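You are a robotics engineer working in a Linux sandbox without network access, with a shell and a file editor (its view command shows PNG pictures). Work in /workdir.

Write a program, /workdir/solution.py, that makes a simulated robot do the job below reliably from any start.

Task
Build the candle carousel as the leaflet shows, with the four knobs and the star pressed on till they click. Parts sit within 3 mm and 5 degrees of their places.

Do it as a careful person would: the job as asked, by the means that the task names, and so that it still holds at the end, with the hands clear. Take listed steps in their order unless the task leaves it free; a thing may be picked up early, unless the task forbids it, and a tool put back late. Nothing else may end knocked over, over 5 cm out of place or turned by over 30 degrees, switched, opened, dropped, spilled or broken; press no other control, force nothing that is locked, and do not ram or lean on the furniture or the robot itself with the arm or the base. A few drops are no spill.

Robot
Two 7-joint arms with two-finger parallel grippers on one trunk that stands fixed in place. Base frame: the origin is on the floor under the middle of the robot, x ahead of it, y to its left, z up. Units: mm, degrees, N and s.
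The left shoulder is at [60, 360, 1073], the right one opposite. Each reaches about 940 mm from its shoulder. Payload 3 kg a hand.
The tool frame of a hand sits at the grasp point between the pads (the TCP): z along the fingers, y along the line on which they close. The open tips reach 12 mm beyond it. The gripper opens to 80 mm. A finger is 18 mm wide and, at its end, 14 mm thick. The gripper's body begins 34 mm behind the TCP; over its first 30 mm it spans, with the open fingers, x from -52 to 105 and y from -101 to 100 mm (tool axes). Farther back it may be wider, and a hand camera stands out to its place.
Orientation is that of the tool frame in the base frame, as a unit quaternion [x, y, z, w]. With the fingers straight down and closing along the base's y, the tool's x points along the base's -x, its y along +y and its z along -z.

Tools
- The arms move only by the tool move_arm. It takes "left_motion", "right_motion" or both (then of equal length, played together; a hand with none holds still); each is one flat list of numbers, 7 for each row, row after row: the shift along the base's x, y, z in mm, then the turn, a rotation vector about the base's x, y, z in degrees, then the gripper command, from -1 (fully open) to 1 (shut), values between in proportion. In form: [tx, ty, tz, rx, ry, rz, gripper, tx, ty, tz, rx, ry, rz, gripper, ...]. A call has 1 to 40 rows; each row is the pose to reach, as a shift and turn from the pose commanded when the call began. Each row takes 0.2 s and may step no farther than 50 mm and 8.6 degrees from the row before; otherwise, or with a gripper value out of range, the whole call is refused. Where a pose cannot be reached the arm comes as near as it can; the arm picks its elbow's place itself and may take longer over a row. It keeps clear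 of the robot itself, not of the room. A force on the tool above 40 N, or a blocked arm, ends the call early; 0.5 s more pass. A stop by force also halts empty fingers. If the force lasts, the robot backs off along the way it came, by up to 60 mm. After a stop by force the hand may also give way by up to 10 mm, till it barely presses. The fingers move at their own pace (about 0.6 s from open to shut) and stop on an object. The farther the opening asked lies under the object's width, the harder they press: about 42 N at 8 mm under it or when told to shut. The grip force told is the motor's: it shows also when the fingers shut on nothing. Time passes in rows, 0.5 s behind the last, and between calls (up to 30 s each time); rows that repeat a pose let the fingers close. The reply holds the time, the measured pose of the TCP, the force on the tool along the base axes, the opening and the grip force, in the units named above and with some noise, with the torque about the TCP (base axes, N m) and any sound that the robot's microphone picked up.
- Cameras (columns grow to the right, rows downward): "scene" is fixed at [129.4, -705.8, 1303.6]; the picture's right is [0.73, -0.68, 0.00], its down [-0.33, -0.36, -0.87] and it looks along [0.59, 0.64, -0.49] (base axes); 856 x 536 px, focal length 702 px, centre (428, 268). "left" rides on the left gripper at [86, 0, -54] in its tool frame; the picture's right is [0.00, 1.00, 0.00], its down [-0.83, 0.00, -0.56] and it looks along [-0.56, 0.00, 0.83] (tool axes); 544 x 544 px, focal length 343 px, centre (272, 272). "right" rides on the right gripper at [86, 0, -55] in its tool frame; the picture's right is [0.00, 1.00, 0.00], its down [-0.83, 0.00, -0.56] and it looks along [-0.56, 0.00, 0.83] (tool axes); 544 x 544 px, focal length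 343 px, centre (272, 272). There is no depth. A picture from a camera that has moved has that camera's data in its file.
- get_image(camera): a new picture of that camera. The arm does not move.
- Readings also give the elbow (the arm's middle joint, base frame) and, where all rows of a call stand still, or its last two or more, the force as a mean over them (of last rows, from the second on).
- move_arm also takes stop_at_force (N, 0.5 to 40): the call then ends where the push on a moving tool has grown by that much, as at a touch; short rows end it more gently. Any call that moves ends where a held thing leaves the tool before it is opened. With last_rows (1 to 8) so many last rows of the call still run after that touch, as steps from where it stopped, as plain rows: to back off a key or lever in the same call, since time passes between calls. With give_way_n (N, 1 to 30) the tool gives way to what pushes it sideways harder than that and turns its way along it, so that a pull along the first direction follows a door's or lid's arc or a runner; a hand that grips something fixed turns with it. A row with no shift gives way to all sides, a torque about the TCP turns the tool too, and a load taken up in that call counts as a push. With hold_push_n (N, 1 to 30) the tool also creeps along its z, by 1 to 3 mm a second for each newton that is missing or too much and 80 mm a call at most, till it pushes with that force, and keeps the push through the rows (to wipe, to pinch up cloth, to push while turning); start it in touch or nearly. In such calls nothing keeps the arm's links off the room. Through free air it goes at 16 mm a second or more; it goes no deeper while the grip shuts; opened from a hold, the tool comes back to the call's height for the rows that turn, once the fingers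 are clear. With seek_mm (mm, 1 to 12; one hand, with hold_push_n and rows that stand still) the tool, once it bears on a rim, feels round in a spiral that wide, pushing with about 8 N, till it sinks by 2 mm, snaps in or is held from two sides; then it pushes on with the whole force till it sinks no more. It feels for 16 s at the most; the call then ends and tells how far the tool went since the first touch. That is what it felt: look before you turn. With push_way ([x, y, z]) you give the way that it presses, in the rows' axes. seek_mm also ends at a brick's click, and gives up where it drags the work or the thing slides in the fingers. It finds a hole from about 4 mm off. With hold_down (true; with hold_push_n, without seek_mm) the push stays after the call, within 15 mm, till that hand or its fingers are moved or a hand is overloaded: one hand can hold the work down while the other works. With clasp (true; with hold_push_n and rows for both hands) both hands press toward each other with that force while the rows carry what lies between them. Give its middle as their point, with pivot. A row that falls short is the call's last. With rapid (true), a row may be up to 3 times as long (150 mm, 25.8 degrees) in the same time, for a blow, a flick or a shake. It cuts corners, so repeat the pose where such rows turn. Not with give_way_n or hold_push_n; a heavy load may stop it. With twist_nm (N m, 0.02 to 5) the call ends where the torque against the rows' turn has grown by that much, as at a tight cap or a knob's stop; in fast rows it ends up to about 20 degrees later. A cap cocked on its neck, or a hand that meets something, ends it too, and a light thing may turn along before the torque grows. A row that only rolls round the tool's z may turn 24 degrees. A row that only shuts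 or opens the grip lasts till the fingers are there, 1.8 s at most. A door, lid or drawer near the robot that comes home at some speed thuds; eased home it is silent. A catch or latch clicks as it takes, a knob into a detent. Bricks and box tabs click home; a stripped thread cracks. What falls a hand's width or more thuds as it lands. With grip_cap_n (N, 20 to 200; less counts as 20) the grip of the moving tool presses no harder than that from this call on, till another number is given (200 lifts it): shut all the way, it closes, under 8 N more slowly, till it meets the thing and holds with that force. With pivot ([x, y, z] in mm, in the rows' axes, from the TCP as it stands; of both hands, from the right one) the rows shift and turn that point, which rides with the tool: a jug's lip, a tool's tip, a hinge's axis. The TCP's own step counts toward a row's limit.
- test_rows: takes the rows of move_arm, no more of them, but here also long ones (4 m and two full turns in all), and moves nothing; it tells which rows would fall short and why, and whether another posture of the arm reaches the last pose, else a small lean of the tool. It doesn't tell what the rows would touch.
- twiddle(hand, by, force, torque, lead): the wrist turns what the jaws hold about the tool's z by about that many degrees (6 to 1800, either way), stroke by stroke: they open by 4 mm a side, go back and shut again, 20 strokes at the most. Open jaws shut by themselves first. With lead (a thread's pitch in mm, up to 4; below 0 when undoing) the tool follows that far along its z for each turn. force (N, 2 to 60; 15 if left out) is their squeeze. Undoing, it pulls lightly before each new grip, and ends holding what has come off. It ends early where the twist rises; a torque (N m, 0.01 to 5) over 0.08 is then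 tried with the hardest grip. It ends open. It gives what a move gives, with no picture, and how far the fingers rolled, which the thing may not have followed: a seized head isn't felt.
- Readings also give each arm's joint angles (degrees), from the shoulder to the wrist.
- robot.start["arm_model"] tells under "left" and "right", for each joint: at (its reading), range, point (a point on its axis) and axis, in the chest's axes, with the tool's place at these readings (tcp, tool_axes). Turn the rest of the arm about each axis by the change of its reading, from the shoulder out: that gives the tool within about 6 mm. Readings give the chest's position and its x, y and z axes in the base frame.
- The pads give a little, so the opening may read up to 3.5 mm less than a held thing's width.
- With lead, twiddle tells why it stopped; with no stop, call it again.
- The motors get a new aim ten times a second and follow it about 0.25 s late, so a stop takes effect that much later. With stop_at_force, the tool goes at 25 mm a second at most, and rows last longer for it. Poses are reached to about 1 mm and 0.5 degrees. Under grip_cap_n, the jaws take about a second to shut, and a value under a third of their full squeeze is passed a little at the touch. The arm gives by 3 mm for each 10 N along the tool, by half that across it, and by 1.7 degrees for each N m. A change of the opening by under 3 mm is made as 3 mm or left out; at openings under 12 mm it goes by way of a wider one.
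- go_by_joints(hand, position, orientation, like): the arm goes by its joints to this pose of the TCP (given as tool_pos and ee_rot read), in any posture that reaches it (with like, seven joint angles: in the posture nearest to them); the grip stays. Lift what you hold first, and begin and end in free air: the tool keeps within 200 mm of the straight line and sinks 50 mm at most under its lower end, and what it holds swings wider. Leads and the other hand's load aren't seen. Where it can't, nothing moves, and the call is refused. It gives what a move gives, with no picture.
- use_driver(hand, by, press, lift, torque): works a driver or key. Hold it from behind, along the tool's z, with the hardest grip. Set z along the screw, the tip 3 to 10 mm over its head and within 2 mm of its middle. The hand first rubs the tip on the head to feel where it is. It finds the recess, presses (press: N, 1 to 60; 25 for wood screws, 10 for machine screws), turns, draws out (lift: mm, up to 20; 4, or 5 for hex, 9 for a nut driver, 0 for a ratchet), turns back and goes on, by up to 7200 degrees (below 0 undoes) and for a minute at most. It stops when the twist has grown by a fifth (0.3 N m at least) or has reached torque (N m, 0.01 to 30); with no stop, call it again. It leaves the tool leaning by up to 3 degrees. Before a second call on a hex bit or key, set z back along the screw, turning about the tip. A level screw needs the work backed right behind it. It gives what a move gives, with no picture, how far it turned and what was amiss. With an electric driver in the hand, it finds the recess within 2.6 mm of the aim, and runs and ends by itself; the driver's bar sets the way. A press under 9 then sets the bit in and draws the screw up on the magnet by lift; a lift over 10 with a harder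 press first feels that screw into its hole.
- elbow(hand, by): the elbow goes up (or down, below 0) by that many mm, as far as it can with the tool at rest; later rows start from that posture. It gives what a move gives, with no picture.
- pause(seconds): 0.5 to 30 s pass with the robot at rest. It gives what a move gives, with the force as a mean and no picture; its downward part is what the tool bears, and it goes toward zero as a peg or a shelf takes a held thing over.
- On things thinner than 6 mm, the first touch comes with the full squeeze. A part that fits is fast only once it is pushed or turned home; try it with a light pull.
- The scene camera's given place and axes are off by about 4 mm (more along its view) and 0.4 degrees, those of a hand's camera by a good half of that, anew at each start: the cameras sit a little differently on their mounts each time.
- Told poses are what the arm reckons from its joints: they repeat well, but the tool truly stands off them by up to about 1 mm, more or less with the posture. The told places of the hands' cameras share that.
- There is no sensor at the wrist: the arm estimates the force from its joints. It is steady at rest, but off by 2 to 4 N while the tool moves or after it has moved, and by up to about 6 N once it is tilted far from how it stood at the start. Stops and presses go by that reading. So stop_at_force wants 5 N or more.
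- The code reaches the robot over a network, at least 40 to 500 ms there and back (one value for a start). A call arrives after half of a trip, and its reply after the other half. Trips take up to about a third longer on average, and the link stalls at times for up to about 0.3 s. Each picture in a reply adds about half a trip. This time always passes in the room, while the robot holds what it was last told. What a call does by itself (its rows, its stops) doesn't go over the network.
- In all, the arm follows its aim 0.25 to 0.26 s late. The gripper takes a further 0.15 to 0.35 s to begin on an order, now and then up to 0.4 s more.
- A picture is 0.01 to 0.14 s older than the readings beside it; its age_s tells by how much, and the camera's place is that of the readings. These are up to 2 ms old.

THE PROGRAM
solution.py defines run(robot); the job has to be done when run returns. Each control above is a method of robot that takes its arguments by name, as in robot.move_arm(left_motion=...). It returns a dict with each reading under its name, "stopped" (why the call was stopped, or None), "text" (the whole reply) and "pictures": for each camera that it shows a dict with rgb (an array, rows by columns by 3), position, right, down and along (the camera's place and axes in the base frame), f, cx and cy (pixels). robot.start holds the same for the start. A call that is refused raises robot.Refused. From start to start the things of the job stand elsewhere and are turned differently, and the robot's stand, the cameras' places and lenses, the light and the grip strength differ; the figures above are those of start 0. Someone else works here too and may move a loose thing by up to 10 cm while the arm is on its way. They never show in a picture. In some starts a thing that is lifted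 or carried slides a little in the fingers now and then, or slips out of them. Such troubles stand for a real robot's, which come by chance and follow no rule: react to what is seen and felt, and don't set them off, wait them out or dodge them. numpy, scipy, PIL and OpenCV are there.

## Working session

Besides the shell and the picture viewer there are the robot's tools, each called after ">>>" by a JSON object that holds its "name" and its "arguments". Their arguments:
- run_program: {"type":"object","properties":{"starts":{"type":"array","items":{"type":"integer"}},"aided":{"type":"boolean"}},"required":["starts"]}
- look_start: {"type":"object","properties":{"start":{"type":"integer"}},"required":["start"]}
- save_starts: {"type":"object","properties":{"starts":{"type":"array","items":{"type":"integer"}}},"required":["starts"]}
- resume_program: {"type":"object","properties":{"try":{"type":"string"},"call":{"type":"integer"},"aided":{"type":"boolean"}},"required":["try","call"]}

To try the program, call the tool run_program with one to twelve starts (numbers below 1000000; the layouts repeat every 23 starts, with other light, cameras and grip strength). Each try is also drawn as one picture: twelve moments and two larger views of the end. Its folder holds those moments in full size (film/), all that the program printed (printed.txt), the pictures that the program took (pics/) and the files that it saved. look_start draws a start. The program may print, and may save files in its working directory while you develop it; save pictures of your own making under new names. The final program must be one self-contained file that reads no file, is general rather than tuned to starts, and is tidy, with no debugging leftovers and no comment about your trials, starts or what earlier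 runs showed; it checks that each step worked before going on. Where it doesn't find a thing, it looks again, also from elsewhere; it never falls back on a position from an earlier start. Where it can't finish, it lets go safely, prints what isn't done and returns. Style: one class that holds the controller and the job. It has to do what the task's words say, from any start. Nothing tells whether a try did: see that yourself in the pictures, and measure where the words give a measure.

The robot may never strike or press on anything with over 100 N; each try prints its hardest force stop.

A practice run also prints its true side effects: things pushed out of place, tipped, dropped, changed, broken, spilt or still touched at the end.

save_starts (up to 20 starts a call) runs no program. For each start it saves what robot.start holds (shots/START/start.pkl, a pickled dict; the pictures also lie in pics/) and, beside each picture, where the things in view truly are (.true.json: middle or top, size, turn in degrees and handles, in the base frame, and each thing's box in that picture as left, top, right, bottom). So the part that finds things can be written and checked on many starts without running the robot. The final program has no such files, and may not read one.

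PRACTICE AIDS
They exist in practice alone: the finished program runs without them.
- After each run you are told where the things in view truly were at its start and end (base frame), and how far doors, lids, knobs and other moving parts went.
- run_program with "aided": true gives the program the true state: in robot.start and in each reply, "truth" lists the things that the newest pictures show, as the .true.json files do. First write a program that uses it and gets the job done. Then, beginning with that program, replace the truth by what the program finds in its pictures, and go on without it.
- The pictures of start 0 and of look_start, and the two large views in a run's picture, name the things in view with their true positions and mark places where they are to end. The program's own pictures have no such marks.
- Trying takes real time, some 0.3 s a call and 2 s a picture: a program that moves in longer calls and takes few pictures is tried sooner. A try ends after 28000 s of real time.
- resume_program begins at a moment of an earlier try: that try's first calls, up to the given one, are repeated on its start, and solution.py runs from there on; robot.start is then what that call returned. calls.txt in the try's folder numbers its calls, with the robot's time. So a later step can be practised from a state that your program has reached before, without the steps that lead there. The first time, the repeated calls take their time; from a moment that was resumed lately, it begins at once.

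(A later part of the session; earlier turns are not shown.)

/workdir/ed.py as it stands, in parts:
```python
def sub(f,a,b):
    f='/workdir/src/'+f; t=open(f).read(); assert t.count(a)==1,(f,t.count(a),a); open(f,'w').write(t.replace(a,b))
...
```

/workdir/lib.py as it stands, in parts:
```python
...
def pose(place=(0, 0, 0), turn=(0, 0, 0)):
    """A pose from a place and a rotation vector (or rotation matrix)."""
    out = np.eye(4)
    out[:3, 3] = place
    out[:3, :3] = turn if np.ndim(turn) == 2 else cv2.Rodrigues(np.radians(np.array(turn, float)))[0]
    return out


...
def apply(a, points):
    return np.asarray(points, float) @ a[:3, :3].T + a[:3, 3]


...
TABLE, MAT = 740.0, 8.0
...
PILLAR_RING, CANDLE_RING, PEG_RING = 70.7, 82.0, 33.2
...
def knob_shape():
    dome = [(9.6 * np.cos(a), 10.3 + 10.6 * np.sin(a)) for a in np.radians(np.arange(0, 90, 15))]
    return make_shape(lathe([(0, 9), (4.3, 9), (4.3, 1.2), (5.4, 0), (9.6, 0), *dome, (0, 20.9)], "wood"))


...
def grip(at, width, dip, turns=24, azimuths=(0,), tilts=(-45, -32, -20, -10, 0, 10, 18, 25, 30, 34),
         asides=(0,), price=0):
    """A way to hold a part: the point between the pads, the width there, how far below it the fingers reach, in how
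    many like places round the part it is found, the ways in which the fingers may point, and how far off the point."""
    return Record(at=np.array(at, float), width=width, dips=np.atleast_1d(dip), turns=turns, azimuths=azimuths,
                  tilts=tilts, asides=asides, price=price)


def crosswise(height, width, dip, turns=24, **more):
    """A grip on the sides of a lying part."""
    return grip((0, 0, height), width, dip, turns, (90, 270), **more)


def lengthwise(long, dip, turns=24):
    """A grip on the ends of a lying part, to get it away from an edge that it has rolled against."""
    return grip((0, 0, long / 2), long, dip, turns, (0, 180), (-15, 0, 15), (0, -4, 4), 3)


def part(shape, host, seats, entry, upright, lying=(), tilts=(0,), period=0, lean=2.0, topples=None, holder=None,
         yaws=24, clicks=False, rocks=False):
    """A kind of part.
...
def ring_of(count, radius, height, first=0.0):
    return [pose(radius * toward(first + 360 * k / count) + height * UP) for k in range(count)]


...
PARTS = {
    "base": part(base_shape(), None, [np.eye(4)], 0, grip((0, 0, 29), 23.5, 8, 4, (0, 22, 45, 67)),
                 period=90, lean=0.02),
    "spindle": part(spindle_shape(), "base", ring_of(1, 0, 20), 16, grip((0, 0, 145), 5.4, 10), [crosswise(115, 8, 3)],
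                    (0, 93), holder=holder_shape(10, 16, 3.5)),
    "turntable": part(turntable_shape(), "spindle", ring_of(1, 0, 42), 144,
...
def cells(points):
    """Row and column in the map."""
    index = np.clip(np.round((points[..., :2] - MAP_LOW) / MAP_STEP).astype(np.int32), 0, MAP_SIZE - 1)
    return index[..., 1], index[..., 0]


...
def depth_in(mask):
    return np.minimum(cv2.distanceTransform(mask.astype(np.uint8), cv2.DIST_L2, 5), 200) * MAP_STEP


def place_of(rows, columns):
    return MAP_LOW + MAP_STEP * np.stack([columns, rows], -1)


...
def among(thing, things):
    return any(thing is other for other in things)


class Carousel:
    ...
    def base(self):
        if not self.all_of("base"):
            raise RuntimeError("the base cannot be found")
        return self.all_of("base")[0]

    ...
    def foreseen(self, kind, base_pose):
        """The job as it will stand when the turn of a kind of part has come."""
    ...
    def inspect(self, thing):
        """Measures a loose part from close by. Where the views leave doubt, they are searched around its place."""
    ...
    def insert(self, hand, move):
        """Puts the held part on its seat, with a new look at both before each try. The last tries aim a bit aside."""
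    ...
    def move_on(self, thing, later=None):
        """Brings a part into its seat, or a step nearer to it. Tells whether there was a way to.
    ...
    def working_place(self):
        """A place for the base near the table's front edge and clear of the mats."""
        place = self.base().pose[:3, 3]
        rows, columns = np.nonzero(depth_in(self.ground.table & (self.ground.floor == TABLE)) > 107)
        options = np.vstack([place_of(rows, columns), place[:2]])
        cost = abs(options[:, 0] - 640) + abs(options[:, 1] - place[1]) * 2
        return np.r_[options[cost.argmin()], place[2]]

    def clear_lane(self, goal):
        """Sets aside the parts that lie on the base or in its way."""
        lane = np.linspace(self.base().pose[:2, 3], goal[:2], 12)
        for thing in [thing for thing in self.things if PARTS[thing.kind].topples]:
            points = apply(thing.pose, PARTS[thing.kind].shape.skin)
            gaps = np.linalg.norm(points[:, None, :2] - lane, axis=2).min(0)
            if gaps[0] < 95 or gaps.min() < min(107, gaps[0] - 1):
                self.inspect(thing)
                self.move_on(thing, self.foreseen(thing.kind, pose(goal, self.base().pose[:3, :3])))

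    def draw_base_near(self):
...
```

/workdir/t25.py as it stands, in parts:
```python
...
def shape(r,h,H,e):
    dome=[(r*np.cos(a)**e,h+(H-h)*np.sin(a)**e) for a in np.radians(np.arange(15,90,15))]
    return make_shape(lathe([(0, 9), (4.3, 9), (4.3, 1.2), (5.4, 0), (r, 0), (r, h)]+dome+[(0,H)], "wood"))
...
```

```bash
cd /workdir && cat src/f_room.py
```

```text
# ---------------------------------------------------------------- the table as a map of heights

MAP_LOW, MAP_STEP, MAP_SIZE = np.array([400.0, -780.0]), 1.5, np.array([500, 1100])


def cells(points):
    """Row and column in the map."""
    index = np.clip(np.round((points[..., :2] - MAP_LOW) / MAP_STEP).astype(np.int32), 0, MAP_SIZE - 1)
    return index[..., 1], index[..., 0]


def disc(radius):
    return cv2.getStructuringElement(cv2.MORPH_ELLIPSE, (2 * int(radius / MAP_STEP) + 1,) * 2)


def depth_in(mask):
    return np.minimum(cv2.distanceTransform(mask.astype(np.uint8), cv2.DIST_L2, 5), 200) * MAP_STEP


def place_of(rows, columns):
    return MAP_LOW + MAP_STEP * np.stack([columns, rows], -1)


def level(where, yaw=0.0):
    """A pose stood flat on the table, and turned by yaw."""
    return standing((*where[:2, 3], TABLE), heading(where[:3, 0]) + yaw)


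def read_table(views, before):
    """The heights of mats, risers and leaflet, where mats and table lie bare, and the area of the table.
    The leaflet is read only once, before parts that are put up in front of it can hide it."""
    def layer(colour, height, least=0.5):
        volume = colour_volume(views, (), colour, (*MAP_LOW, height), (*MAP_SIZE, 1), MAP_STEP)
        return (volume[0] > least).astype(np.uint8)

    def large(mask, area=15000):
        outlines = cv2.findContours(mask, cv2.RETR_EXTERNAL, cv2.CHAIN_APPROX_SIMPLE)[0]
        return [outline for outline in outlines if cv2.contourArea(outline) * MAP_STEP ** 2 > area]

    blue = cv2.morphologyEx(layer("blue", TABLE + MAT), cv2.MORPH_OPEN, disc(4))
    wood = cv2.morphologyEx(layer("table", TABLE, 0.4), cv2.MORPH_OPEN, disc(6))
    mats, table = np.zeros_like(blue), np.zeros_like(blue)
    for outline in large(cv2.morphologyEx(blue, cv2.MORPH_CLOSE, disc(16))):
        cv2.fillConvexPoly(mats, np.round(cv2.boxPoints(cv2.minAreaRect(outline))).astype(np.int32), 1)
    for outline in large(cv2.morphologyEx(wood | mats, cv2.MORPH_CLOSE, disc(8))):
        cv2.fillConvexPoly(table, cv2.convexHull(outline), 1)
    risers = cv2.morphologyEx(layer("table", TABLE + 2 * MAT) * (depth_in(mats) > 6), cv2.MORPH_OPEN, disc(3))
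    risers = cv2.drawContours(np.zeros_like(mats), large(risers, 480), -1, 1, cv2.FILLED)
    floor = TABLE + MAT * (mats + cv2.dilate(risers, disc(2)))

    white = cv2.morphologyEx(layer("white", TABLE + 2), cv2.MORPH_OPEN, disc(4))
    white[:, :cells(np.array([860.0, 0.0]))[1]] = 0
    behind = np.cumsum(np.maximum.accumulate(cv2.dilate(white, np.ones((21, 3), np.uint8)), axis=1), axis=1)
    leaflet = TABLE + np.minimum(2.2 * MAP_STEP * behind, 210)
    leaflet = leaflet if before.leaflet is None else before.leaflet
    return Record(floor=np.maximum(floor, leaflet).astype(np.float32), leaflet=leaflet, table=table > 0,
                  bare=np.where(mats, blue, wood * (depth_in(1 - mats) > 4)) > 0)


def height_map(floor, placed):
    """The floor with (shape, pose) pairs on it. What overhangs counts as solid down to the floor."""
    top = floor.copy()
    for shape, where in placed:
        points = apply(where, np.vstack([shape.skin, shape.point]))
        np.maximum.at(top, cells(points), points[:, 2].astype(np.float32))
    return cv2.morphologyEx(top, cv2.MORPH_CLOSE, np.ones((7, 7), np.uint8))


def free_spots(bare, top, radius, start, near):
    """Places on bare mat or table with room for a part, spread out round its start and round another point.
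    Each has a price: a short way and ground to spare are better."""
    depth, spots = depth_in(bare), []
    rows, columns = np.nonzero(depth > radius + 12)
    places = np.column_stack([place_of(rows, columns), top[rows, columns]])
    for aim in [start] * 4 + [near] * 18:
        if len(places):
            spots.append(places[np.linalg.norm(places[:, :2] - aim, axis=1).argmin()])
            places = places[np.linalg.norm(places - spots[-1], axis=1) > 45]
    return [(spot, length(spot[:2] - start) / 250 + max(40 - depth[cells(spot)], 0) / 15) for spot in spots]


# ---------------------------------------------------------------- room and reach for the hand

def frustum(near, far, step):
    """Points on a block between two rectangles (x from, x to, y from, y to, z), without its far face."""
    near, far, points = np.array(near, float), np.array(far, float), []
    for share in np.linspace(0, 1, int(abs(far[4] - near[4]) / step) + 2):
        x0, x1, y0, y1, z = near + share * (far - near)
        xs, ys = (np.linspace(a, b, int((b - a) / step) + 2) for a, b in ((x0, x1), (y0, y1)))
        points += [(x, y, z) for x in xs for y in ys if not share or x in (xs[0], xs[-1]) or y in (ys[0], ys[-1])]
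    return np.array(points)


@lru_cache(None)
def hand_points(opening):
    """Points on the fingers, the gripper's body, its camera and the wrist, in the tool frame."""
    finger = np.vstack([frustum((-10, 10, 0, 14, 12), (-10, 10, 0, 15, -7), 4),
                        frustum((-10, 10, 7, 15, -7), (-11, 11, 7, 27, -33), 5)]) + (0, opening / 2, 0)
    wrist = [(*radius * toward(a)[:2], z) for z, radius in zip(range(-100, -260, -14), [46] * 4 + [60] * 8)
             for a in range(0, 360, 12)]
    return np.vstack([finger, finger * (1, -1, 1), wrist,
                      frustum((-22, 22, -101, 101, -33), (-33, 33, -103, 103, -100), 7),
                      frustum((-53, -22, -16, 16, -45), (-53, -22, -16, 16, -90), 6),
                      frustum((70, 90, -22, 22, -43), (70, 106, -22, 22, -58), 6),
                      frustum((26, 106, -22, 22, -58), (26, 100, -22, 22, -90), 7)]).astype(np.float32)


def spread(tools, points):
    """The points at each of many poses."""
    tools = np.asarray(tools, np.float32)
    return points.astype(np.float32) @ tools[:, :3, :3].transpose(0, 2, 1) + tools[:, None, :3, 3]


def arm_points(shoulder, tools):
    """For each tool pose, points on the underside of the wrist's housing and the forearm, with the elbow up."""
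    z = tools[:, :3, 2]
    bend = tools[:, :3, 3] - 207 * z
    back = unit(unit(shoulder - bend) + 0.45 * UP)
    across = unit(np.cross(z, back))
    centres = [bend + 88 * np.cross(across, z) + aside * across + behind * back
               for aside, behind in ((-70, 0), (0, 0), (70, 0), (0, 110), (70, 110), (0, 220))]
    bowl = [radius * toward(azimuth) - depth * UP for radius, depth, step in ((0, 66, 360), (28, 58, 45), (55, 38, 24))
            for azimuth in range(0, 360, step)]
    return (np.stack(centres, 1)[:, :, None] + bowl).reshape(len(tools), -1, 3)


def room_over(top, shunned=()):
    """A height map with, for levels 3 mm apart, the sideways gap (in quarter mm) to whatever stands higher.
    shunned: tool poses that should not be used again if there are others."""
    gaps = [cv2.convertScaleAbs(depth_in(top <= TABLE + 1 + 3 * k), alpha=4) for k in range(75)]
    return Record(top=top, gaps=np.array(gaps), shunned=shunned)


def side_room(room, world):
    """For each set of points, the gap between them and whatever stands higher than they do."""
    rows, columns = cells(world)
    above = (world[..., 2] - room.top[rows, columns]).min(1) > 0.6
    levels = np.clip(np.ceil((world[..., 2] - TABLE - 1) / 3).astype(np.int32), 0, len(room.gaps) - 1)
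    return above * (room.gaps[levels, rows, columns].min(1) / 4 - 1)


def hand_turn(azimuth, tilt):
    """The fingers point along the azimuth, tilted from straight down; above 0 the camera is underneath."""
    return pose(turn=(0, 0, azimuth)) @ pose(turn=(0, -tilt, 0)) @ DOWN


def wrist_of(shoulder, tools):
    """For tool poses: how far the wrist is from the shoulder, and how far the hand is twisted outward."""
    x, z, place = tools[..., :3, 0], tools[..., :3, 2], tools[..., :3, 3] - shoulder
    flange = place - 207 * z
    stretch = np.linalg.norm(flange - 88 * unit(flange - (flange * z).sum(-1, keepdims=True) * z), axis=-1)
    level = x + x[..., 2:] / (1.001 - z[..., 2:]) * (z - UP)
    twist = np.degrees(np.arctan2(-level[..., 1], -level[..., 0]) - np.arctan2(flange[..., 1], flange[..., 0]))
    return stretch, wrap(-np.sign(shoulder[1]) * twist - 45) + 45


def strain(shoulder, tools):
    """How awkward tool poses are for an arm and its camera: 0 at ease, infinite out of reach."""
    stretch, twist = wrist_of(shoulder, tools)
    outward = (tools[..., :2, 2] * unit(tools[..., :2, 3] - shoulder[:2])).sum(-1)
    cost = (np.maximum(stretch - 675, 0) / 20) ** 2 + (np.maximum(abs(twist - 20) - 30, 0) / 110) ** 2
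    cost += 4 * (1 + tools[..., 2, 2]) + 2 * (tools[..., 2, 0] < -0.6)
    in_reach = (stretch < 712) & (abs(twist - 45) < 150) & (outward < 0.68) & (tools[..., 2, 2] < -0.15)
    return np.where(in_reach, cost, np.inf)


def tightness(gap):
    return np.where(gap > 1.5, (np.maximum(11 - gap, 0) / 5) ** 2, np.inf)


def effort(shoulders, room, tools, opening):
    """For each arm and tool pose, how awkward and how tight it is."""
    cost = np.array([strain(shoulder, tools) for shoulder in shoulders])
    gap = np.where(np.isfinite(cost).any(0), np.inf, 0)
    for points in (hand_points(opening)[::9], hand_points(opening)):
        live = gap > 1.5
        if live.any():
            gap[live] = side_room(room, spread(tools[live], points))
    cost += tightness(gap)
    for shoulder, arm_cost in zip(shoulders, cost):
        live = np.isfinite(arm_cost)
        if live.any():
            arm_cost[live] += tightness(side_room(room, arm_points(shoulder, tools[live])) / 3 - 3)
    for tool in room.shunned:
        cost += 1.5 * (np.linalg.norm((tools - tool) * (100, 100, 100, 2), axis=(1, 2)) < 45)
        cost += 0.6 * (np.linalg.norm((tools - tool)[:, :2, 3], axis=1) < 6)
    return cost


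def between(a, b, step, turn_step=7.5):
    """Poses on the straight way from a to b, without a."""
    turn = turn_of(b[:3, :3] @ a[:3, :3].T)
    count = int(max(length(b[:3, 3] - a[:3, 3]) / step, length(turn) / turn_step)) + 1
    return [pose(a[:3, 3] + share * (b[:3, 3] - a[:3, 3]), pose(turn=share * turn)[:3, :3] @ a[:3, :3])
            for share in np.arange(1, count + 1) / count]


def swept(shoulder, a, b):
    """Poses from a to b that twist the hand the way round that the wrist allows."""
    leans = [swing(-UP, end[:3, 2]) for end in (a, b)]
    first, last = (heading(-(pose(turn=-lean) @ end)[:3, 0]) for lean, end in zip(leans, (a, b)))
    twist = -np.sign(shoulder[1]) * (wrist_of(shoulder, b)[1] - wrist_of(shoulder, a)[1])
    twist += wrap(last - first - twist)
    count = int(max(length(b[:3, 3] - a[:3, 3]) / 30, (abs(twist) + length(leans[1] - leans[0])) / 7.5)) + 1
    return [pose(a[:3, 3] + share * (b[:3, 3] - a[:3, 3]), leans[0] + share * (leans[1] - leans[0]))
            @ hand_turn(first + share * twist, 0) for share in np.linspace(0, 1, count + 1)]


def lifts(shoulder, top, tools, points, margin=14.0):
    """How far each tool pose has to rise for the points and the arm to pass over everything."""
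    world = np.concatenate([spread(tools, points), arm_points(shoulder, tools)], axis=1)
    return np.maximum((cv2.dilate(top, disc(margin + 4))[cells(world)] - world[..., 2]).max(1) + margin, 0)


def route(shoulder, top, a, b, points):
    """A way from a that first rises, then sinks, and passes over everything. It ends over b if b is not clear."""
    tools = np.array(swept(shoulder, a, b))
    need = lifts(shoulder, top, tools, points) + tools[:, 2, 3]
    end = pose((*b[:2, 3], need[-1]), b[:3, :3])
    need = ndimage.maximum_filter1d(need, 3)
    tools[:, 2, 3] = np.minimum(np.maximum.accumulate(need), np.maximum.accumulate(need[::-1])[::-1])
    stops = [a, tools[0], *tools, tools[-1], end]
    return [tool for here, there in zip(stops, stops[1:]) for tool in between(here, there, 36, 7.6)]


def outlooks(shoulder, top, point):
    """Two poses from which an arm's camera sees a point well from different sides, and their cost."""
    tools = np.array([pose(point) @ hand_turn(azimuth, tilt) @ pose((0, 0, -65))
                      for azimuth, tilt in product(range(0, 360, 15), (-20, 0, 12, 24, 36))])
    rise = lifts(shoulder, top, tools, hand_points(80))
    tools[:, 2, 3] += rise
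    eyes = unit((tools @ CAMERA)[:, :3, 3] - point)
    sight = point + eyes[:, None] * np.arange(30, 150, 4.0)[:, None]
    blocked = (cv2.dilate(top, disc(7))[cells(sight)] > sight[..., 2]).any(1)
    cost = strain(shoulder, tools) + rise / 25 + 5 * blocked
    pairs = cost[:, None] + cost + np.where(eyes @ eyes.T < 0.8, 0, 20)
    return Record(cost=pairs.min(), tools=tools[list(np.unravel_index(pairs.argmin(), pairs.shape))])


# ---------------------------------------------------------------- choosing grasps

@lru_cache(None)
def turns_about(count):
    return np.array([standing((0, 0, 0), 360 * k / count) for k in range(count)])


def roll_of(kind, where):
    """How far a lying part is rolled about its own axis; 0 if it is round."""
    return 90 - heading(where[2]) if PARTS[kind].period else 0


def grasp_styles(kind, where):
    """The ways to hold a part as it rests: the tool in the part's frame, and the turns of the part that suit it too."""
    this, tipped, rolled, styles = PARTS[kind], angle(where[:3, 2], UP), roll_of(kind, where), []
    lying = tipped > 45 and bool(this.lying) and not 50 < rolled % 180 < 130
    for hold in this.lying if lying else [this.upright]:
        frame = standing(hold.at, -rolled) @ pose(turn=(-tipped, 0, 0)) if lying else pose(hold.at)
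        deepest = apply(where, hold.at)[2] - apply(where, this.shape.skin)[:, 2].min() - 1.3 if lying else np.inf
        for azimuth, tilt, dip, aside in product(hold.azimuths, hold.tilts, hold.dips, hold.asides):
            turn = hand_turn(azimuth, tilt)
            grasp = frame @ shifted(turn, (aside, 0, 12 * abs(turn[2, 2]) + 10 * abs(turn[2, 0]) - min(dip, deepest)))
            for gap in (8.0, 4.5):
                opening = int(hold.width + 2 * gap)
                if distance(this.shape, apply(grasp, hand_points(opening))).min() > 0.7:
                    styles.append(Record(grasp=grasp, width=hold.width, opening=opening, turns=turns_about(hold.turns),
                                         lying=lying, spare=max(min(dip, deepest) - hold.dips[-1], 3),
                                         cost=hold.price + (gap < 8) + 0.3 * (hold.dips[0] - dip + abs(aside))))
    return styles


def pick_costs(style, starts, shoulders, room):
    """The cost of a grasp for each arm, each start and each turn of the part."""
    tools = (np.array(starts)[:, None] @ style.turns).reshape(-1, 4, 4) @ style.grasp
    return style.cost + effort(shoulders, room, tools, style.opening).reshape(len(shoulders), len(starts), -1)


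def access(kind, starts, shoulders, room):
    """For each of some starts that rest alike, the cost of the easiest grasp."""
    costs = [pick_costs(style, starts, shoulders, room).min((0, 2)) for style in grasp_styles(kind, starts[0])]
    return np.min(costs, axis=0)


def best_moves(kind, starts, goals, shoulders, room):
    """For each of some starts that rest alike, the cheapest move to one of the goals, each a (pose, price, seat).
    A star that lies flat is held too weakly to be carried over the carousel, so it is stood up first."""
    best = [Record(cost=np.inf) for _ in starts]
    if not (starts and goals):
        return best
    ends, prices = np.array([goal[0] for goal in goals]), np.array([goal[1] for goal in goals])
    for style in grasp_styles(kind, starts[0]):
        picks = pick_costs(style, starts, shoulders, room)
        if not np.isfinite(picks).any():
            continue
        puts = effort(shoulders, room, ends @ style.grasp, style.opening) + prices
        if kind == "star" and style.lying:
            puts[:, [seat is not None for _, _, seat in goals]] = np.inf
        for arm, i in np.ndindex(picks.shape[:2]):
            cost = picks[arm, i].min() + puts[arm].min()
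            if cost < best[i].cost:
                start, (goal, _, seat) = starts[i] @ style.turns[picks[arm, i].argmin()], goals[puts[arm].argmin()]
                best[i] = Record(cost=cost, arm=arm, style=style, start=start, goal=goal, seat=seat)
    return best


def set_downs(kind, rests, onward, leans, turns):
    """Goals for setting a part down on its way, from (pose, price) pairs and the onward move from each.
    It may be let go leaning a little."""
    shape = PARTS[kind].shape
    return [(shifted(rest @ turn @ resting(shape, lean), drop * UP), price + move.cost + 3 + lean / 10 + drop / 2, None)
            for (rest, price), move in zip(rests, onward) if move.cost < np.inf
            for turn, lean, drop in product(turns_about(turns), leans, (0, 3.5, 7) if kind == "knob" else (0, 3.5))]


def cheapest(options):
    return min(options, key=lambda option: option.cost)


def plan(kind, start, goals, spots, shoulders, room, later=None):
    """The next move for a part: to one of the goals, or else to a spot from which it gets there more easily.
    later: the room that there will be when its turn comes, if that is not now."""
    def best(ends):
        return best_moves(kind, [start], ends, shoulders, room)[0]

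    def by_way_of(rests, leans, turns):
        onward = best_moves(kind, [rest for rest, _ in rests], goals, shoulders, later or room)
        return set_downs(kind, rests, onward, leans, turns)

    this, move, stands = PARTS[kind], best([] if later else goals), []
    if move.cost > 7 and this.topples is not None:
        stands = by_way_of([(standing(spot), price) for spot, price in spots], {0, this.topples / 2, this.topples}, 24)
        move = cheapest([move, best(stands)])
    if move.cost > 10 and this.lying:
        goals, flat = goals + stands[::5], resting(this.shape, this.tilts[len(this.tilts) // 2], roll_of(kind, start))
        rests = [(standing(spot, yaw) @ flat, price) for spot, price in spots[::3] for yaw in range(0, 360, 30)]
        move = cheapest([move, best(by_way_of(rests, {0}, 1))])
    return move


def tools_behind(skin, way):
    """Tool poses with the shut fingers just behind a part that is to be pushed one way, and the price of each."""
    skin = skin[abs((skin - skin.mean(0)) @ np.cross(way, UP)) < 22]
    low, high, tools, prices = skin[:, 2].min(), skin[:, 2].max(), [], []
    for azimuth, tilt in product(range(0, 360, 30), (0, -32, 32)):
        turn = hand_turn(azimuth, tilt)
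        tips = apply(turn, fingers(0).skin)
        for height in np.arange(low + 2.5, high - 3, 2.0):
            lift = (height - tips[:, 2].min()) * UP
            face, foot = skin[skin[:, 2] > height + 1], tips[tips[:, 2] + lift[2] < high + 1]
            place = (face.mean(0) - foot.mean(0)) * (1, 1, 0)
            place += way * ((face @ way).min() - ((foot + place) @ way).max() - 4)
            tools += [shifted(turn, place + lift + aside * np.cross(way, UP)) for aside in (0, -6, 6)]
            prices += [(height - low) / 5 + aside for aside in (0, 1.5, 1.5)]
    return np.array(tools), np.array(prices)


def plan_shove(kind, start, table, shoulders, room):
    """A push with the shut fingers that gets a part out of a corner: the arm, the first tool pose and the shift."""
    skin, options = apply(start, PARTS[kind].shape.skin), [Record(cost=np.inf)]
    inland, in_open = depth_in(table), np.minimum(depth_in(room.top < TABLE + 50), 120)
    shifts = [far * toward(azimuth) for azimuth, far in product(range(0, 360, 20), (22, 40))]
    for shift, onward in zip(shifts, access(kind, [shifted(start, 0.75 * shift) for shift in shifts], shoulders, room)):
        path = skin + shift * np.linspace(0, 1, 9)[:, None, None] + 2 * UP
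        blocked, end = (room.top[cells(path)] > path[..., 2]).mean(1), cells(path[-1])
        if blocked.max() > blocked[0] + 0.01 or blocked[-1] > 0.01 or inland[end].min() < 20:
            continue
        tools, prices = tools_behind(skin, unit(shift))
        gain = min(side_room(room, path[-1:])[0], 30) / 6 + in_open[end].min() / 10 + length(shift) / 20
        cost = np.max([effort(shoulders, room, pose(share * shift) @ tools, 0) for share in (0, 0.5, 1)], axis=0)
        cost += prices + min(onward, 20) - gain
        arm, best = np.unravel_index(cost.argmin(), cost.shape)
        options.append(Record(cost=cost.min(), arm=arm, tool=tools[best], shift=shift))
    return cheapest(options)
```

```bash
cd /workdir && cat src/c_parts.py; cat harness.py; cat stub.py; cat /tmp/cover.py; cat /tmp/wp.py
```

```text
# ---------------------------------------------------------------- the parts and the hand

TABLE, MAT = 740.0, 8.0

# Middle and half width of each colour in saturation, hue and brightness.
TONES = {
    "any": ((0, 0, 0), (99, 99, 99)),
    "red": ((1.00, -0.80, 4.0), (0.60, 0.52, 9.0)),
    "green": ((-0.03, 0.72, 4.0), (0.32, 0.45, 9.0)),
    "white": ((0.06, 0.06, 5.3), (0.22, 0.16, 0.7)),
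    "steel": ((0.10, 0.06, 4.5), (0.32, 0.20, 9.0)),
    "dark": ((0.07, 0.05, 3.5), (0.40, 0.30, 1.1)),
    "wood": ((0.56, 0.21, 4.5), (0.15, 0.14, 9.0)),
    "brass": ((1.55, 0.73, 4.5), (0.88, 0.45, 9.0)),
    "brown": ((0.55, -0.05, 4.0), (0.28, 0.15, 9.0)),
    "blue": ((-0.34, 0.08, 4.0), (0.20, 0.18, 9.0)),
    "table": ((0.76, 0.25, 4.5), (0.20, 0.15, 9.0)),
}
COLOURS = list(TONES)

PILLAR_RING, CANDLE_RING, PEG_RING = 70.7, 82.0, 33.2


def base_shape():
    disc = lathe([(0, 0), (101, 0), (101, 16), (99, 18), (0, 18)], "brown")
    bush = [(0, 18), (11.75, 18), (11.75, 36), (4.8, 36), (3.3, 34.5), (3.3, 19), (0, 19)]
    socket = [(0, 18), (12, 18), (12, 33.5), (5.8, 33.5), (4.3, 32), (4.3, 18.5), (0, 18.5)]
    cup = [(0, 18), (16, 18), (16, 20), (10.3, 20), (10.3, 34.5), (8.3, 34.5), (7.3, 33.5), (7.3, 20), (0, 20)]
    return make_shape(disc, lathe(bush, "brass"),
                      *[lathe(socket, "red", PILLAR_RING * toward(45 + 90 * k)) for k in range(4)],
                      *[lathe(cup, "brass", CANDLE_RING * toward(90 * k)) for k in range(4)])


def spindle_shape():
    shaft = [(0, 0), (2, 0), (3, 1), (3, 16), (4, 16), (4, 131), (2.7, 132), (2.7, 164.5), (1.5, 166), (0, 166)]
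    return make_shape(tube(0, 11, 16, 22, "brass"), lathe(shaft, "steel"))


def turntable_shape():
    peg = [(0, 6), (3, 6), (3, 16), (2, 17), (0, 17)]
    board = [(4.5, 1.5), (6, 0), (48.6, 0), (48.6, 6), (4.5, 6)]
    return make_shape(lathe(board, "white"), tube(4.5, 10, 6, 26, "wood"),
                      *[lathe(peg, "wood", PEG_RING * toward(120 * k)) for k in range(3)])


def tree_shape():
    trunk = [(0, 11), (3.4, 11), (3.4, 1.2), (4.6, 0), (8.8, 0), (8.8, 13), (0, 13)]
    crown = [(0, 13), (12.5, 13), (12.5, 23), (7, 25.5), (10, 25.5), (10, 33), (3.75, 37), (7.4, 37),
             (0.4, 54), (0, 54)]
    return make_shape(lathe(crown, "green"), lathe(trunk, "brown"))


def candle_shape():
    return make_shape(lathe([(0, 0), (6, 0), (7, 1), (7, 53.5), (3, 60), (0, 60)], "red"))


def pillar_shape():
    return make_shape(lathe([(0, 0), (3, 0), (4, 1), (4, 14), (9, 14), (9, 24), (6, 27.25), (8.5, 31), (6, 34.5),
                             (9, 50), (8.25, 66), (6, 82), (8.5, 86), (6, 90), (9, 93), (9, 109), (4, 109), (4, 127),
                             (3, 128), (0, 128)], "wood"))


def brace_shape():
    arm = [(10, -7.5), (64, -7.5), (64, 7.5), (10, 7.5)]
    return make_shape(tube(4.8, 14, 0, 16, "red"),
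                      *[tube(4.4, 11.5, 0, 8, "red", PILLAR_RING * toward(90 * k)) for k in range(4)],
                      *[plate(arm, 0, 8, "red", standing((0, 0, 0), 90 * k)) for k in range(4)])


def knob_shape():
    dome = [(9.6 * np.cos(a), 10.3 + 10.6 * np.sin(a)) for a in np.radians(np.arange(0, 90, 15))]
    return make_shape(lathe([(0, 9), (4.3, 9), (4.3, 1.2), (5.4, 0), (9.6, 0), *dome, (0, 20.9)], "wood"))


def fan_shape():
    blade = [(10, -3), (79.7, -16.2), (82.5, -13.5), (82.5, 13.5), (79.7, 16.2), (10, 3)]
    return make_shape(tube(2.8, 11.5, 0, 22, "wood"),
                      *[plate(blade, -1, 1, "wood", standing((0, 0, 12.2), 36 * k) @ pose(turn=(20, 0, 0)))
                        for k in range(10)])


def star_shape():
    """Its middle is that of the plate, about which it looks nearly the same in five turns."""
    points = [(6.8 if k % 2 else 15.5) * toward(90 + 36 * k)[:2] for k in range(10)]
    cap = [(0, 9), (2.9, 9), (2.9, 1.2), (4.1, 0), (7.3, 0), (7.8, 0.5), (7.8, 12.7), (0, 18)]
    shape = make_shape(lathe(cap, "brass"), plate(points, -1.9, 1.9, "brass", pose((0, 0, 24), (90, 0, 0))))
    shape.middle, shape.radius = 24 * UP, 26.0
    return shape


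def grip(at, width, dip, turns=24, azimuths=(0,), tilts=(-45, -32, -20, -10, 0, 10, 18, 25, 30, 34),
         asides=(0,), price=0):
    """A way to hold a part: the point between the pads, the width there, how far below it the fingers reach, in how
    many like places round the part it is found, the ways in which the fingers may point, and how far off the point."""
    return Record(at=np.array(at, float), width=width, dips=np.atleast_1d(dip), turns=turns, azimuths=azimuths,
                  tilts=tilts, asides=asides, price=price)


def crosswise(height, width, dip, turns=24, **more):
    """A grip on the sides of a lying part."""
    return grip((0, 0, height), width, dip, turns, (90, 270), **more)


def lengthwise(long, dip, turns=24):
    """A grip on the ends of a lying part, to get it away from an edge that it has rolled against."""
    return grip((0, 0, long / 2), long, dip, turns, (0, 180), (-15, 0, 15), (0, -4, 4), 3)


def part(shape, host, seats, entry, upright, lying=(), tilts=(0,), period=0, lean=2.0, topples=None, holder=None,
         yaws=24, clicks=False, rocks=False):
    """A kind of part.

    host: the kind that it goes on. seats: its places on the base (for trees, on the turntable).
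    entry: how far it goes down from where it meets the host. upright, lying: its grips. tilts: how it may rest.
    period: the turn after which it looks the same (0 if round). lean: how far it may lean when upright.
    topples: the lean up to which it rights itself (None if it cannot stand). holder: the cup that it comes in.
    yaws: in how many turns it may sit in its seat. rocks: whether it rocks out of its seat if let go leaning."""
    return Record(shape=shape, host=host, seats=seats, entry=entry, upright=upright, lying=lying, tilts=tilts,
                  period=period, lean=lean, topples=topples, holder=holder, yaws=yaws, clicks=clicks, rocks=rocks,
                  pushes=(20, 30) if clicks else (13,))


def ring_of(count, radius, height, first=0.0):
    return [pose(radius * toward(first + 360 * k / count) + height * UP) for k in range(count)]


def holder_shape(radius, height, bore):
    return make_shape(tube(bore, radius, -2, height - 2, "wood"))


PARTS = {
    "base": part(base_shape(), None, [np.eye(4)], 0, grip((0, 0, 29), 23.5, 8, 4, (0, 22, 45, 67)),
                 period=90, lean=0.02),
    "spindle": part(spindle_shape(), "base", ring_of(1, 0, 20), 16, grip((0, 0, 145), 5.4, 10), [crosswise(115, 8, 3)],
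                    (0, 93), holder=holder_shape(10, 16, 3.5)),
    "turntable": part(turntable_shape(), "spindle", ring_of(1, 0, 42), 144,
                      grip((PEG_RING, 0, 12), 6, 4.5, 3, (150, 165, 180, 195, 210)), period=120, lean=8, topples=0),
    "tree": part(tree_shape(), "turntable", ring_of(3, PEG_RING, 6), 11, grip((0, 0, 18), 25, 4),
                 [crosswise(20, 25, (10, 7, 3)), lengthwise(54, 8)], (0, 92), topples=8),
    "candle": part(candle_shape(), "base", ring_of(4, CANDLE_RING, 21), 14, grip((0, 0, 44), 14, 9),
                   [crosswise(42, 14, 5.5), lengthwise(60, 5)], (0, 90), topples=0, holder=holder_shape(14, 14, 7.5)),
    "pillar": part(pillar_shape(), "base", ring_of(4, PILLAR_RING, 20, 45), 14, grip((0, 0, 101), 18, 8),
                   [crosswise(101, 18, 7), crosswise(54, 18, 7, price=2), crosswise(19, 18, 7, price=4)],
                   (0, 90), holder=holder_shape(11, 16, 4.5), rocks=True),
    "brace": part(brace_shape(), "pillar", [standing((0, 0, 129), 45)], 60,
                  grip((42, 0, 4), 15, (10, 6, 2.5), 4, (0, 180)), period=90, lean=6, topples=0, yaws=4),
    "knob": part(knob_shape(), "brace", ring_of(4, PILLAR_RING, 137, 45), 11, grip((0, 0, 6), 19, 4.3),
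                 [crosswise(11, 19, (8.3, 4.5)), lengthwise(21, 7)], (0, 28, 90, 152, 180), topples=16, clicks=True),
    "fan": part(fan_shape(), "spindle", ring_of(1, 0, 154), 33, grip((0, 0, 19), 23, 2.5, 10, (0, 18)),
                period=36, lean=6, topples=0),
    "star": part(star_shape(), "fan", ring_of(1, 0, 176.5), 11, grip((0, 0, 26), 3.8, 7, 2, asides=(0, -5, 5)),
                 [crosswise(29, 29.5, 2.5, 1, price=2), crosswise(0.5, 15.6, (9, 5.5), 1, tilts=(-20, -10, 0, 10, 20)),
                  crosswise(3, 15.6, 6, 1, tilts=(-45, -32, 32)), lengthwise(39.5, 3.5, 1)],
                 (0, 103.3, -75.5), period=180, topples=18, clicks=True),
}

DOWN = pose(turn=(0, 180, 0))
CAMERA = pose((85.7, 0, -54), (0, -34.24, 0)) @ pose(turn=(0, 0, 90))


def pad_edges(opening):
    """The straight edges of both finger pads that the hand's camera sees, in the tool frame."""
    rows = []
    for side in (1, -1):
        for a, b, out in (((8.7, 9, 10.0), (8.7, 3, 10.0), UP), ((10.16, 9.3, -5), (10.16, 9.3, 7), (0, side, 0)),
                          ((6, 7.98, -6.46), (-7, 7.98, -6.46), (0, side, 0)),
                          ((-8.7, 9.5, -5.33), (-8.7, 3, -5.33), (-1, 0, 0))):
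            a, b = (np.add(end, (0, opening / 2, 0)) * (1, side, 1) for end in (a, b))
            eye, out = unit(CAMERA[:3, 3] - a), 0.1 * np.array(out)
            rows.append(edge_rows(along(a, b, 0.7), unit(b - a), out + eye, out - eye, 0.7))
    rows = np.vstack(rows)
    return Record(pieces=(), point=rows[:, :3], tangent=rows[:, 3:6], side_a=rows[:, 6:9], side_b=rows[:, 9:12],
                  span=rows[:, 12], colour=np.full(len(rows), COLOURS.index("dark")), sharp=np.ones(len(rows), bool))


@lru_cache(None)
def fingers(opening):
    """Both fingers in the tool frame."""
    pad, shank = [(0, -7), (15, -7), (14, 12), (0, 12)], [(7, -7), (17, -40), (29, -40), (15, -7)]
    frame = pose(turn=[[0, 0, 1], [1, 0, 0], [0, 1, 0]])
    return make_shape(*[plate(np.add(outline, (opening / 2, 0))[::side] * (side, 1), -10.5, 10.5, "any", frame)
                        for side in (1, -1) for outline in (pad, shank)])
"""dev wrapper: logs calls, fits and views of lib.Carousel"""
import os
os.environ['OMP_NUM_THREADS']='1'; os.environ['OPENBLAS_NUM_THREADS']='1'
import sys, gzip, json, pickle, time, traceback, shutil, importlib.util
import numpy as np, cv2
cv2.setNumThreads(1)
MAXH=int(open('/workdir/maxh.txt').read())
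def load():
    shutil.copy('/workdir/lib.py','lib_used.py')
    sp=importlib.util.spec_from_file_location('lib','lib_used.py'); m=importlib.util.module_from_spec(sp); sys.modules['lib']=m; sp.loader.exec_module(m); return m
def ps(L,p): return '(%.1f %.1f %.1f | t%.1f az%.0f yaw%.1f)'%(*p[:3,3],L.angle(p[:3,2],L.UP),L.heading(p[:3,2]),L.heading(p[:3,0]))
class Spy:
    def __init__(s,robot,log,L): s.r=robot; s.start=robot.start; s.Refused=robot.Refused; s.log=log; s.n=0; s.truth=None; s.L=L
    def __getattr__(s,name):
        f=getattr(s.r,name)
        def call(**kw):
            s.n+=1
            try: r=f(**kw)
            except s.r.Refused as e: s.log('  #%d REFUSED %s %s'%(s.n,name,e)); raise
            if name=='get_image': s.truth=r.get('truth'); return r
            pass
            h='left' if 'left_motion' in kw or kw.get('hand')=='left' else 'right'
            if h+'_tool_pos' not in r: s.log('  #%d %s %s'%(s.n,name,r['text'])); return r
            std=('tool_pos','ee_rot','_force','torque','width','angles','elbow',"z of",'position','axes','mean force')
            ex={k:v for k,v in r.items() if not k.endswith(std) and not k.startswith('stop') and k not in('text','time_s','truth','pictures')}
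            m=kw.get(h+'_motion',[0]*7); o={k:v for k,v in kw.items() if not k.endswith('_motion')}
            s.log('  #%d %.0fs %s n%d d(%.1f %.1f %.1f)%s -> %s F%s w%.1f j%s %s %s'%(s.n,r['time_s'],h[0],len(m)//7,*m[-7:-4],o or '',r[h+'_tool_pos'],r[h+'_force'],r[h+'_grip_width'],[round(a) for a in r[h+'_joint angles']],r['stopped'] or '',ex or ''))
            return r
        return call
def number(): return int(os.getcwd().split('start')[-1].split('/')[0]) if 'start' in os.getcwd() else 0
def make(robot):
    L=load(); out=open('log.txt','w'); t0=time.time(); stack=[]
    def log(t): out.write(t+'\n'); out.flush()
    spy=Spy(robot,log,L); C=L.Carousel; dump=open('views.pkl','wb'); count=[0]; hitches=[0]; fits=[]
    def short(a):
        if isinstance(a,np.ndarray): return ps(L,a) if a.shape==(4,4) else str(np.round(a,1))
        if hasattr(a,'name'): return a.name
        if hasattr(a,'kind'): return a.kind+ps(L,a.pose)
        if hasattr(a,'style'): return 'move[%.1f arm%d seat%s open%d pick%s put%s]'%(a.cost,a.arm,a.seat,a.style.opening,ps(L,a.start@a.style.grasp),ps(L,a.goal@a.style.grasp))
        if hasattr(a,'cost'): return 'nomove'
        if isinstance(a,(str,int,float,bool,np.bool_)) or a is None: return str(a)
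        return '.'
    def wrap(name):
        f=getattr(C,name)
        def g(self,*a,**k):
            if name=='advance':
                os.makedirs('states',exist_ok=True); log('STATE call %d'%spy.n)
                with gzip.open('states/%d.pkl'%spy.n,'wb',1) as f_: pickle.dump(dict({k:v for k,v in vars(self).items() if k not in('robot','log','reading','holders') and not callable(v)},holders=[([k for k in L.PARTS if L.PARTS[k].holder is s][0],p) for s,p in self.holders],reading={k:v for k,v in self.reading.items() if k not in('pictures','truth')}),f_)
            log('%s> %s %s  [%.0f]'%(' '*len(stack),name,' '.join(map(short,a)),time.time()-t0)); stack.append(name)
            if name=='free_hands':
                hitches[0]+=1
                if hitches[0]>MAXH+1: raise KeyError('too many hitches')
            n0=len(fits)
            try: r=f(self,*a,**k)
            except Exception as e:
                log('!! %s: %r'%(name,e))
                if not isinstance(e,RuntimeError): log(traceback.format_exc())
                raise
            finally:
                stack.pop()
                if name=='follow_base' and fits: log(fits[-1][1])
                elif name in('overhang','gauge_upright','measure_held','stands_at','follow_turntable','measure_seat') and fits: log(max(fits)[1])
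                elif name in('pick',) and fits:
                    log(fits[0][1])
                    if fits[1:]: log(max(fits[1:])[1])
                del fits[:]
            if name=='take_stock':
                for t in self.things: log('   stock %s seat %s'%(short(t),t.seat))
                pickle.dump(('stock',[(t.kind,t.pose,t.seat) for t in self.things],self.ground),dump)
            elif name=='inspect': log('   = '+short(a[0]))
            elif r is not None and not hasattr(r,'name') and short(r)!='.': log('%s< %s %s'%(' '*len(stack),name,short(r)))
            return r
        setattr(C,name,g)
    for n in ('search_carousel','take_stock','inspect','measure_held','follow_base','measure_seat','stands_at','check_seat','press_on_top','seat_part','push','free_hands','clear_lane','working_place','pick','set_down','insert','press','plan_for','advance','draw_base_near','recover','let_go','look_at','clear_way','shove','follow_turntable','bring_out','overhang','gauge_upright'):
        if hasattr(C,n): wrap(n)
    fit=L.fit
    def fit2(shape,start,views,*a,**k):
        r=fit(shape,start,views,*a,**k)
        if sys._getframe(1).f_code.co_name in('gauge_upright','follow_base','measure_held','measure_seat','stands_at','pick','<genexpr>') and stack and stack[-1] in('overhang','gauge_upright','measure_held','measure_seat','stands_at','pick','follow_base','follow_turntable'):
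            fits.append((r.score,'     fit %s %.2f/%.0f %s d%s'%(stack[-1],r.share,r.seen,ps(L,r.pose),np.round(r.pose[:3,3]-start[:3,3],1))))
        return r
    L.fit=fit2
    st=C.still_there
    def still(self,thing,views):
        if thing.seat is not None and len(views)==1:
            m=L.apply(thing.pose,L.PARTS[thing.kind].shape.middle); r=L.measure(thing.kind,thing.pose,L.best_views(views,m,4),L.beside(self.placed(thing),m))
            if r.share<0.36 and r.seen>40: log('     review %s %.2f/%d'%(short(thing),r.share,r.seen))
        return st(self,thing,views)
    C.still_there=still
    lg=C.let_go
    def let_go(self,hand):
        held=hand.held; r=lg(self,hand)
        if held.kind=='pillar' and 'seat_part' in stack:
            v=self.look(hand); s=v.tool@held.pose; pads=L.inverse(held.pose)[:3,3]
            f_=fit(L.PARTS['pillar'].shape,L.set_upright(s),[v],(2,2,2,0.01,0.01,0.01),self.placed(),(7,4,2,1))
            log('     RELEASE true overhang %s share %.2f'%(np.round((L.apply(s,pads)-L.apply(f_.pose,pads))[:2],1),f_.share))
        return r
    C.let_go=let_go
    vo=C.view_of; seen=set()
    def view_of(self,hand,pic):
        v=vo(self,hand,pic)
        if hand.balance:
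            pickle.dump(('view',dict(i=count[0],call=spy.n,hand=hand.name,png=cv2.imencode('.png',v.rgb)[1],pic={k:x for k,x in pic.items() if k!='rgb'},pose=v.pose,tool=v.tool,w=self.width(hand),balance=hand.balance,stack=list(stack),truth=spy.truth,
                things=[(t.kind,t.pose,t.seat) for t in self.things],held=hand.held and (hand.held.kind,hand.held.pose))),dump); dump.flush()
            if 'take_stock' not in stack:
                log('    view %d %s'%(count[0],ps(L,v.tool)))
            count[0]+=1
        return v
    C.view_of=view_of
    if robot.start.get('time_s',0)>1:
        run_,call=json.load(open('/workdir/resume.json')); c=C.__new__(C); vars(c).update(pickle.load(gzip.open('/workdir/runs/%s/states/%d.pkl'%(run_,call)))); c.robot=spy; spy.n=call
        c.holders=[(L.PARTS[k].holder,p) for k,p in c.holders]; ts=c.take_stock; first=[1]
        c.take_stock=lambda: first.pop() if first else ts(); c.unchecked=c.unchecked or []; c.snapped=False; c.resumed=True; c.tried=[]; vars(c).setdefault('early_moves',0); c.misses=0; [vars(t).setdefault('home',True) for t in c.things]
    else: c=C(spy)
    c.log=log
    return L,c
def run(robot):
    L,c=make(robot)
    try:
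        if (getattr(c,'resumed',0) or 4600<=number()<4800) and os.path.exists('/workdir/exp.py'):
            g=dict(vars(L),ps=lambda p:ps(L,p),NUMBER=number()); exec(open('/workdir/exp.py').read(),g); g['experiment'](c)
        else: c.build()
    except Exception: c.log(traceback.format_exc()); print(traceback.format_exc()[-90:])
def scout(robot):
    """survey, then close looks at the small parts"""
    L,c=make(robot); c.take_stock()
    for t in c.all_of('knob')+c.all_of('star')+[t for t in c.all_of('tree') if t.pose[2,2]<0.7]:
        try: c.inspect(t)
        except RuntimeError as e: pass
full=run
def run(robot):
    s=int(os.getcwd().split('start')[-1].split('/')[0]) if 'start' in os.getcwd() else 0
    try: (scout if 2300<=s<2323 else full)(robot)
    except Exception: print(traceback.format_exc()[-600:])
import sys; sys.path.insert(0,'/workdir')
from harness import run
import sys; sys.path.insert(0,'/workdir')
from ana import *
things,ground=pickle.load(open('/tmp/s179a.pkl','rb'))
def scene(by=45):
    c=offline(things,ground); c.things=[t for t in c.things if t.kind!='knob']
    l=c.foreseen('knob',standing((641,by,740),-88)); l.things=[t for t in l.things if t.seat is not None or t.kind in('fan','star')]
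    return l
def trial(kind,tilt,yaw,gap,az,by=45):
    c=scene(by); this=PARTS[kind]; rest=standing((0,0,0),az+yaw)@resting(this.shape,tilt)
    sk=apply(rest,this.shape.skin); mid=sk.mean(0)*(1,1,0); sk-=mid
    r=101+gap-(sk@toward(az)).min(); p=np.array([641,by,740.])+r*toward(az)
    w=shifted(rest,p-mid)
    if (ground.floor[cells(apply(w,this.shape.skin))]>741).any() or depth_in(ground.table)[cells(p)]<9: return '   .   '
    t=Record(kind=kind,pose=w,seat=None); c.things.append(t)
    m=c.plan_for(t)
    if m.cost<np.inf: return 'g%-6.0f'%m.cost
    s=plan_shove(kind,w,ground.table,c.shoulders,room_over(c.heights(t)))
    return 's%-6.0f'%s.cost if s.cost<np.inf else 'NONE   '
if __name__=='__main__':
    if len(sys.argv)>2: PARTS['knob'].upright.asides=eval(sys.argv[2])
    azs=range(0,360,30); print('       ',''.join('%-7d'%a for a in azs))
    for tilt,yaw,gap in eval(sys.argv[1]):
        t0=time.time(); print(tilt,yaw,gap,' ',''.join(trial('knob',tilt,yaw,gap,az) for az in azs),'%.0fs'%(time.time()-t0),flush=True)
import sys; sys.path.insert(0,'/workdir')
from ana import *
def wp(c,lim):
    place = c.base().pose[:3, 3]; open_=c.ground.floor == TABLE
    rows, columns = np.nonzero(depth_in(c.ground.table & open_) > 107)
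    options = np.vstack([place_of(rows, columns), place[:2]])
    crowd=np.maximum(lim-depth_in(open_)[cells(options)],0)
    cost = abs(options[:, 0] - 640) + abs(options[:, 1] - place[1]) * 2+3*crowd
    o=options[cost.argmin()]; return o, depth_in(open_)[cells(o)]
seen={}
for f in sorted(glob.glob('/workdir/runs/0[3-6]*/views.pkl')):
    run=f.split('/')[-2]
    for r in records(run):
        if r[0]=='stock' and sum(s is not None for k,p,s in r[1])==1:
            c=offline(r[1],r[2]); a,d=wp(c,0); b,e=wp(c,135)
            print(int(run.split('start')[1])%23,run,np.round(c.base().pose[:2,3]),np.round(a),round(float(d)),np.round(b-a),round(float(e)))
things,ground=pickle.load(open('/tmp/s179a.pkl','rb')); c=offline(things,ground); print(179,wp(c,0),wp(c,135))
```

```bash
cd /workdir && cp -r src src_ctx14 && cat ed.py && cat > /tmp/e1.py <<'EOF'
import sys; sys.path.insert(0,'/workdir')
from ed import sub
sub('src/g_job.py','''        """A place for the base near the table's front edge and clear of the mats."""
        place = self.base().pose[:3, 3]
        rows, columns = np.nonzero(depth_in(self.ground.table & (self.ground.floor == TABLE)) > 107)
        options = np.vstack([place_of(rows, columns), place[:2]])
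        cost = abs(options[:, 0] - 640) + abs(options[:, 1] - place[1]) * 2
        return np.r_[options[cost.argmin()], place[2]]

    def clear_lane(self, goal):
        """Sets aside the parts that lie on the base or in its way."""
        lane = np.linspace(self.base().pose[:2, 3], goal[:2], 12)
        for thing in [thing for thing in self.things if PARTS[thing.kind].topples]:
            points = apply(thing.pose, PARTS[thing.kind].shape.skin)
            gaps = np.linalg.norm(points[:, None, :2] - lane, axis=2).min(0)
            if gaps[0] < 95 or gaps.min() < min(107, gaps[0] - 1):
                self.inspect(thing)
                self.move_on(thing, self.foreseen(thing.kind, pose(goal, self.base().pose[:3, :3])))
''','''        """A place for the base near the table's front edge and well clear of the mats."""
        place, between_mats = self.base().pose[:3, 3], self.ground.floor == TABLE
        rows, columns = np.nonzero(depth_in(self.ground.table & between_mats) > 107)
        options = np.vstack([place_of(rows, columns), place[:2]])
        crowding = np.maximum(130 - depth_in(between_mats)[cells(options)], 0)
        cost = abs(options[:, 0] - 640) + 2 * abs(options[:, 1] - place[1]) + 3 * crowding
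        return np.r_[options[cost.argmin()], place[2]]

    def in_lane(self, thing, goal):
        """Whether a part lies on the base or in its way to a goal."""
        lane = np.linspace(self.base().pose[:2, 3], goal[:2], 12)
        gaps = np.linalg.norm(apply(thing.pose, PARTS[thing.kind].shape.skin)[:, None, :2] - lane, axis=2).min(0)
        return gaps[0] < 95 or gaps.min() < min(107, gaps[0] - 1)

    def clear_lane(self, goal):
        """Sets aside the parts that are in the way of the base. One that could only be pushed is looked at again."""
        for thing in [thing for thing in self.things if PARTS[thing.kind].topples and self.in_lane(thing, goal)]:
            for _ in range(3):
                self.inspect(thing)
                later = self.foreseen(thing.kind, pose(goal, self.base().pose[:3, :3]))
                if not (self.in_lane(thing, goal) and self.move_on(thing, later) and among(thing, self.things)):
                    break
''')
sub('src/c_parts.py','''    "knob": part(knob_shape(), "brace", ring_of(4, PILLAR_RING, 137, 45), 11, grip((0, 0, 6), 19, 4.3),
                 [crosswise(11, 19, (8.3, 4.5)), lengthwise(21, 7)], (0, 28, 90, 152, 180), topples=16, clicks=True),''',
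'''    "knob": part(knob_shape(), "brace", ring_of(4, PILLAR_RING, 137, 45), 11,
                 grip((0, 0, 6), 19, 4.3, asides=(0, -6, 6)), [crosswise(11, 19, (8.3, 4.5)), lengthwise(21, 7)],
                 (0, 28, 90, 152, 180), topples=16, clicks=True),''')
EOF
python /tmp/e1.py && python build.py && diff <(cat final_063.py) lib.py | head -70; ls /tmp/s179a.pkl; cat maxh.txt; ls exp.py 2>/dev/null; cat runs/065_start179/printed.txt
```

```text
def sub(f,a,b):
    f='/workdir/src/'+f; t=open(f).read(); assert t.count(a)==1,(f,t.count(a),a); open(f,'w').write(t.replace(a,b))
def block(f,first,nxt,new):
    """replace from text `first` up to (not including) text `nxt` (None: end of file)"""
    f='/workdir/src/'+f; t=open(f).read(); assert t.count(first)==1,(t.count(first),first); i=t.index(first); j=t.index(nxt,i+1) if nxt else len(t); open(f,'w').write(t[:i]+new+t[j:])
/tmp/s179a.pkl
7
Hitch: the base is not where it was
Hitch: the knob lies where there is no way to take it
Hitch: the knob lies where there is no way to take it
Hitch: the knob lies where there is no way to take it
Hitch: the knob lies where there is no way to take it
Hitch: the knob lies where there is no way to take it
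Hitch: the knob lies where there is no way to take it
Hitch: the knob lies where there is no way to take it
Hitch: the knob is not where it was
Hitch: the knob lies where there is no way to take it
Not done: knob, fan, starTraceback (most recent call last):
  File "/tmp/e1.py", line 3, in <module>
    sub('src/g_job.py','''        """A place for the base near the table's front edge and clear of the mats."""
    ~~~^^^^^^^^^^^^^^^^^^^^^^^^^^^^^^^^^^^^^^^^^^^^^^^^^^^^^^^^^^^^^^^^^^^^^^^^^^^^^^^^^^^^^^^^^^^^^^^^^^^^^^^^
            place = self.base().pose[:3, 3]
            ^^^^^^^^^^^^^^^^^^^^^^^^^^^^^^^
    ...<35 lines>...
                        break
                        ^^^^^
    ''')
    ^^^^
  File "/workdir/ed.py", line 2, in sub
    f='/workdir/src/'+f; t=open(f).read(); assert t.count(a)==1,(f,t.count(a),a); open(f,'w').write(t.replace(a,b))
                           ~~~~^^^
FileNotFoundError: [Errno 2] No such file or directory: '/workdir/src/src/g_job.py'
```

```bash
cd /workdir && timeout 550 python /tmp/cover.py "[(0,0,0),(0,0,2),(0,0,4)]"
```

```text
        0      30     60     90     120    150    180    210    240    270    300    330    
0 0 0   NONE   s22    s-2    s-0    s1     s19       .   s19    s4     s21    s21    NONE    94s
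0 0 2   NONE   s20    s-4    s-2    s-1    s18       .   s18    s1     s20    s-0    NONE    89s
0 0 4   NONE   s0     s-5    s-4    s-3    s-0       .   s-0    s1        .   s-1    NONE    80s
```

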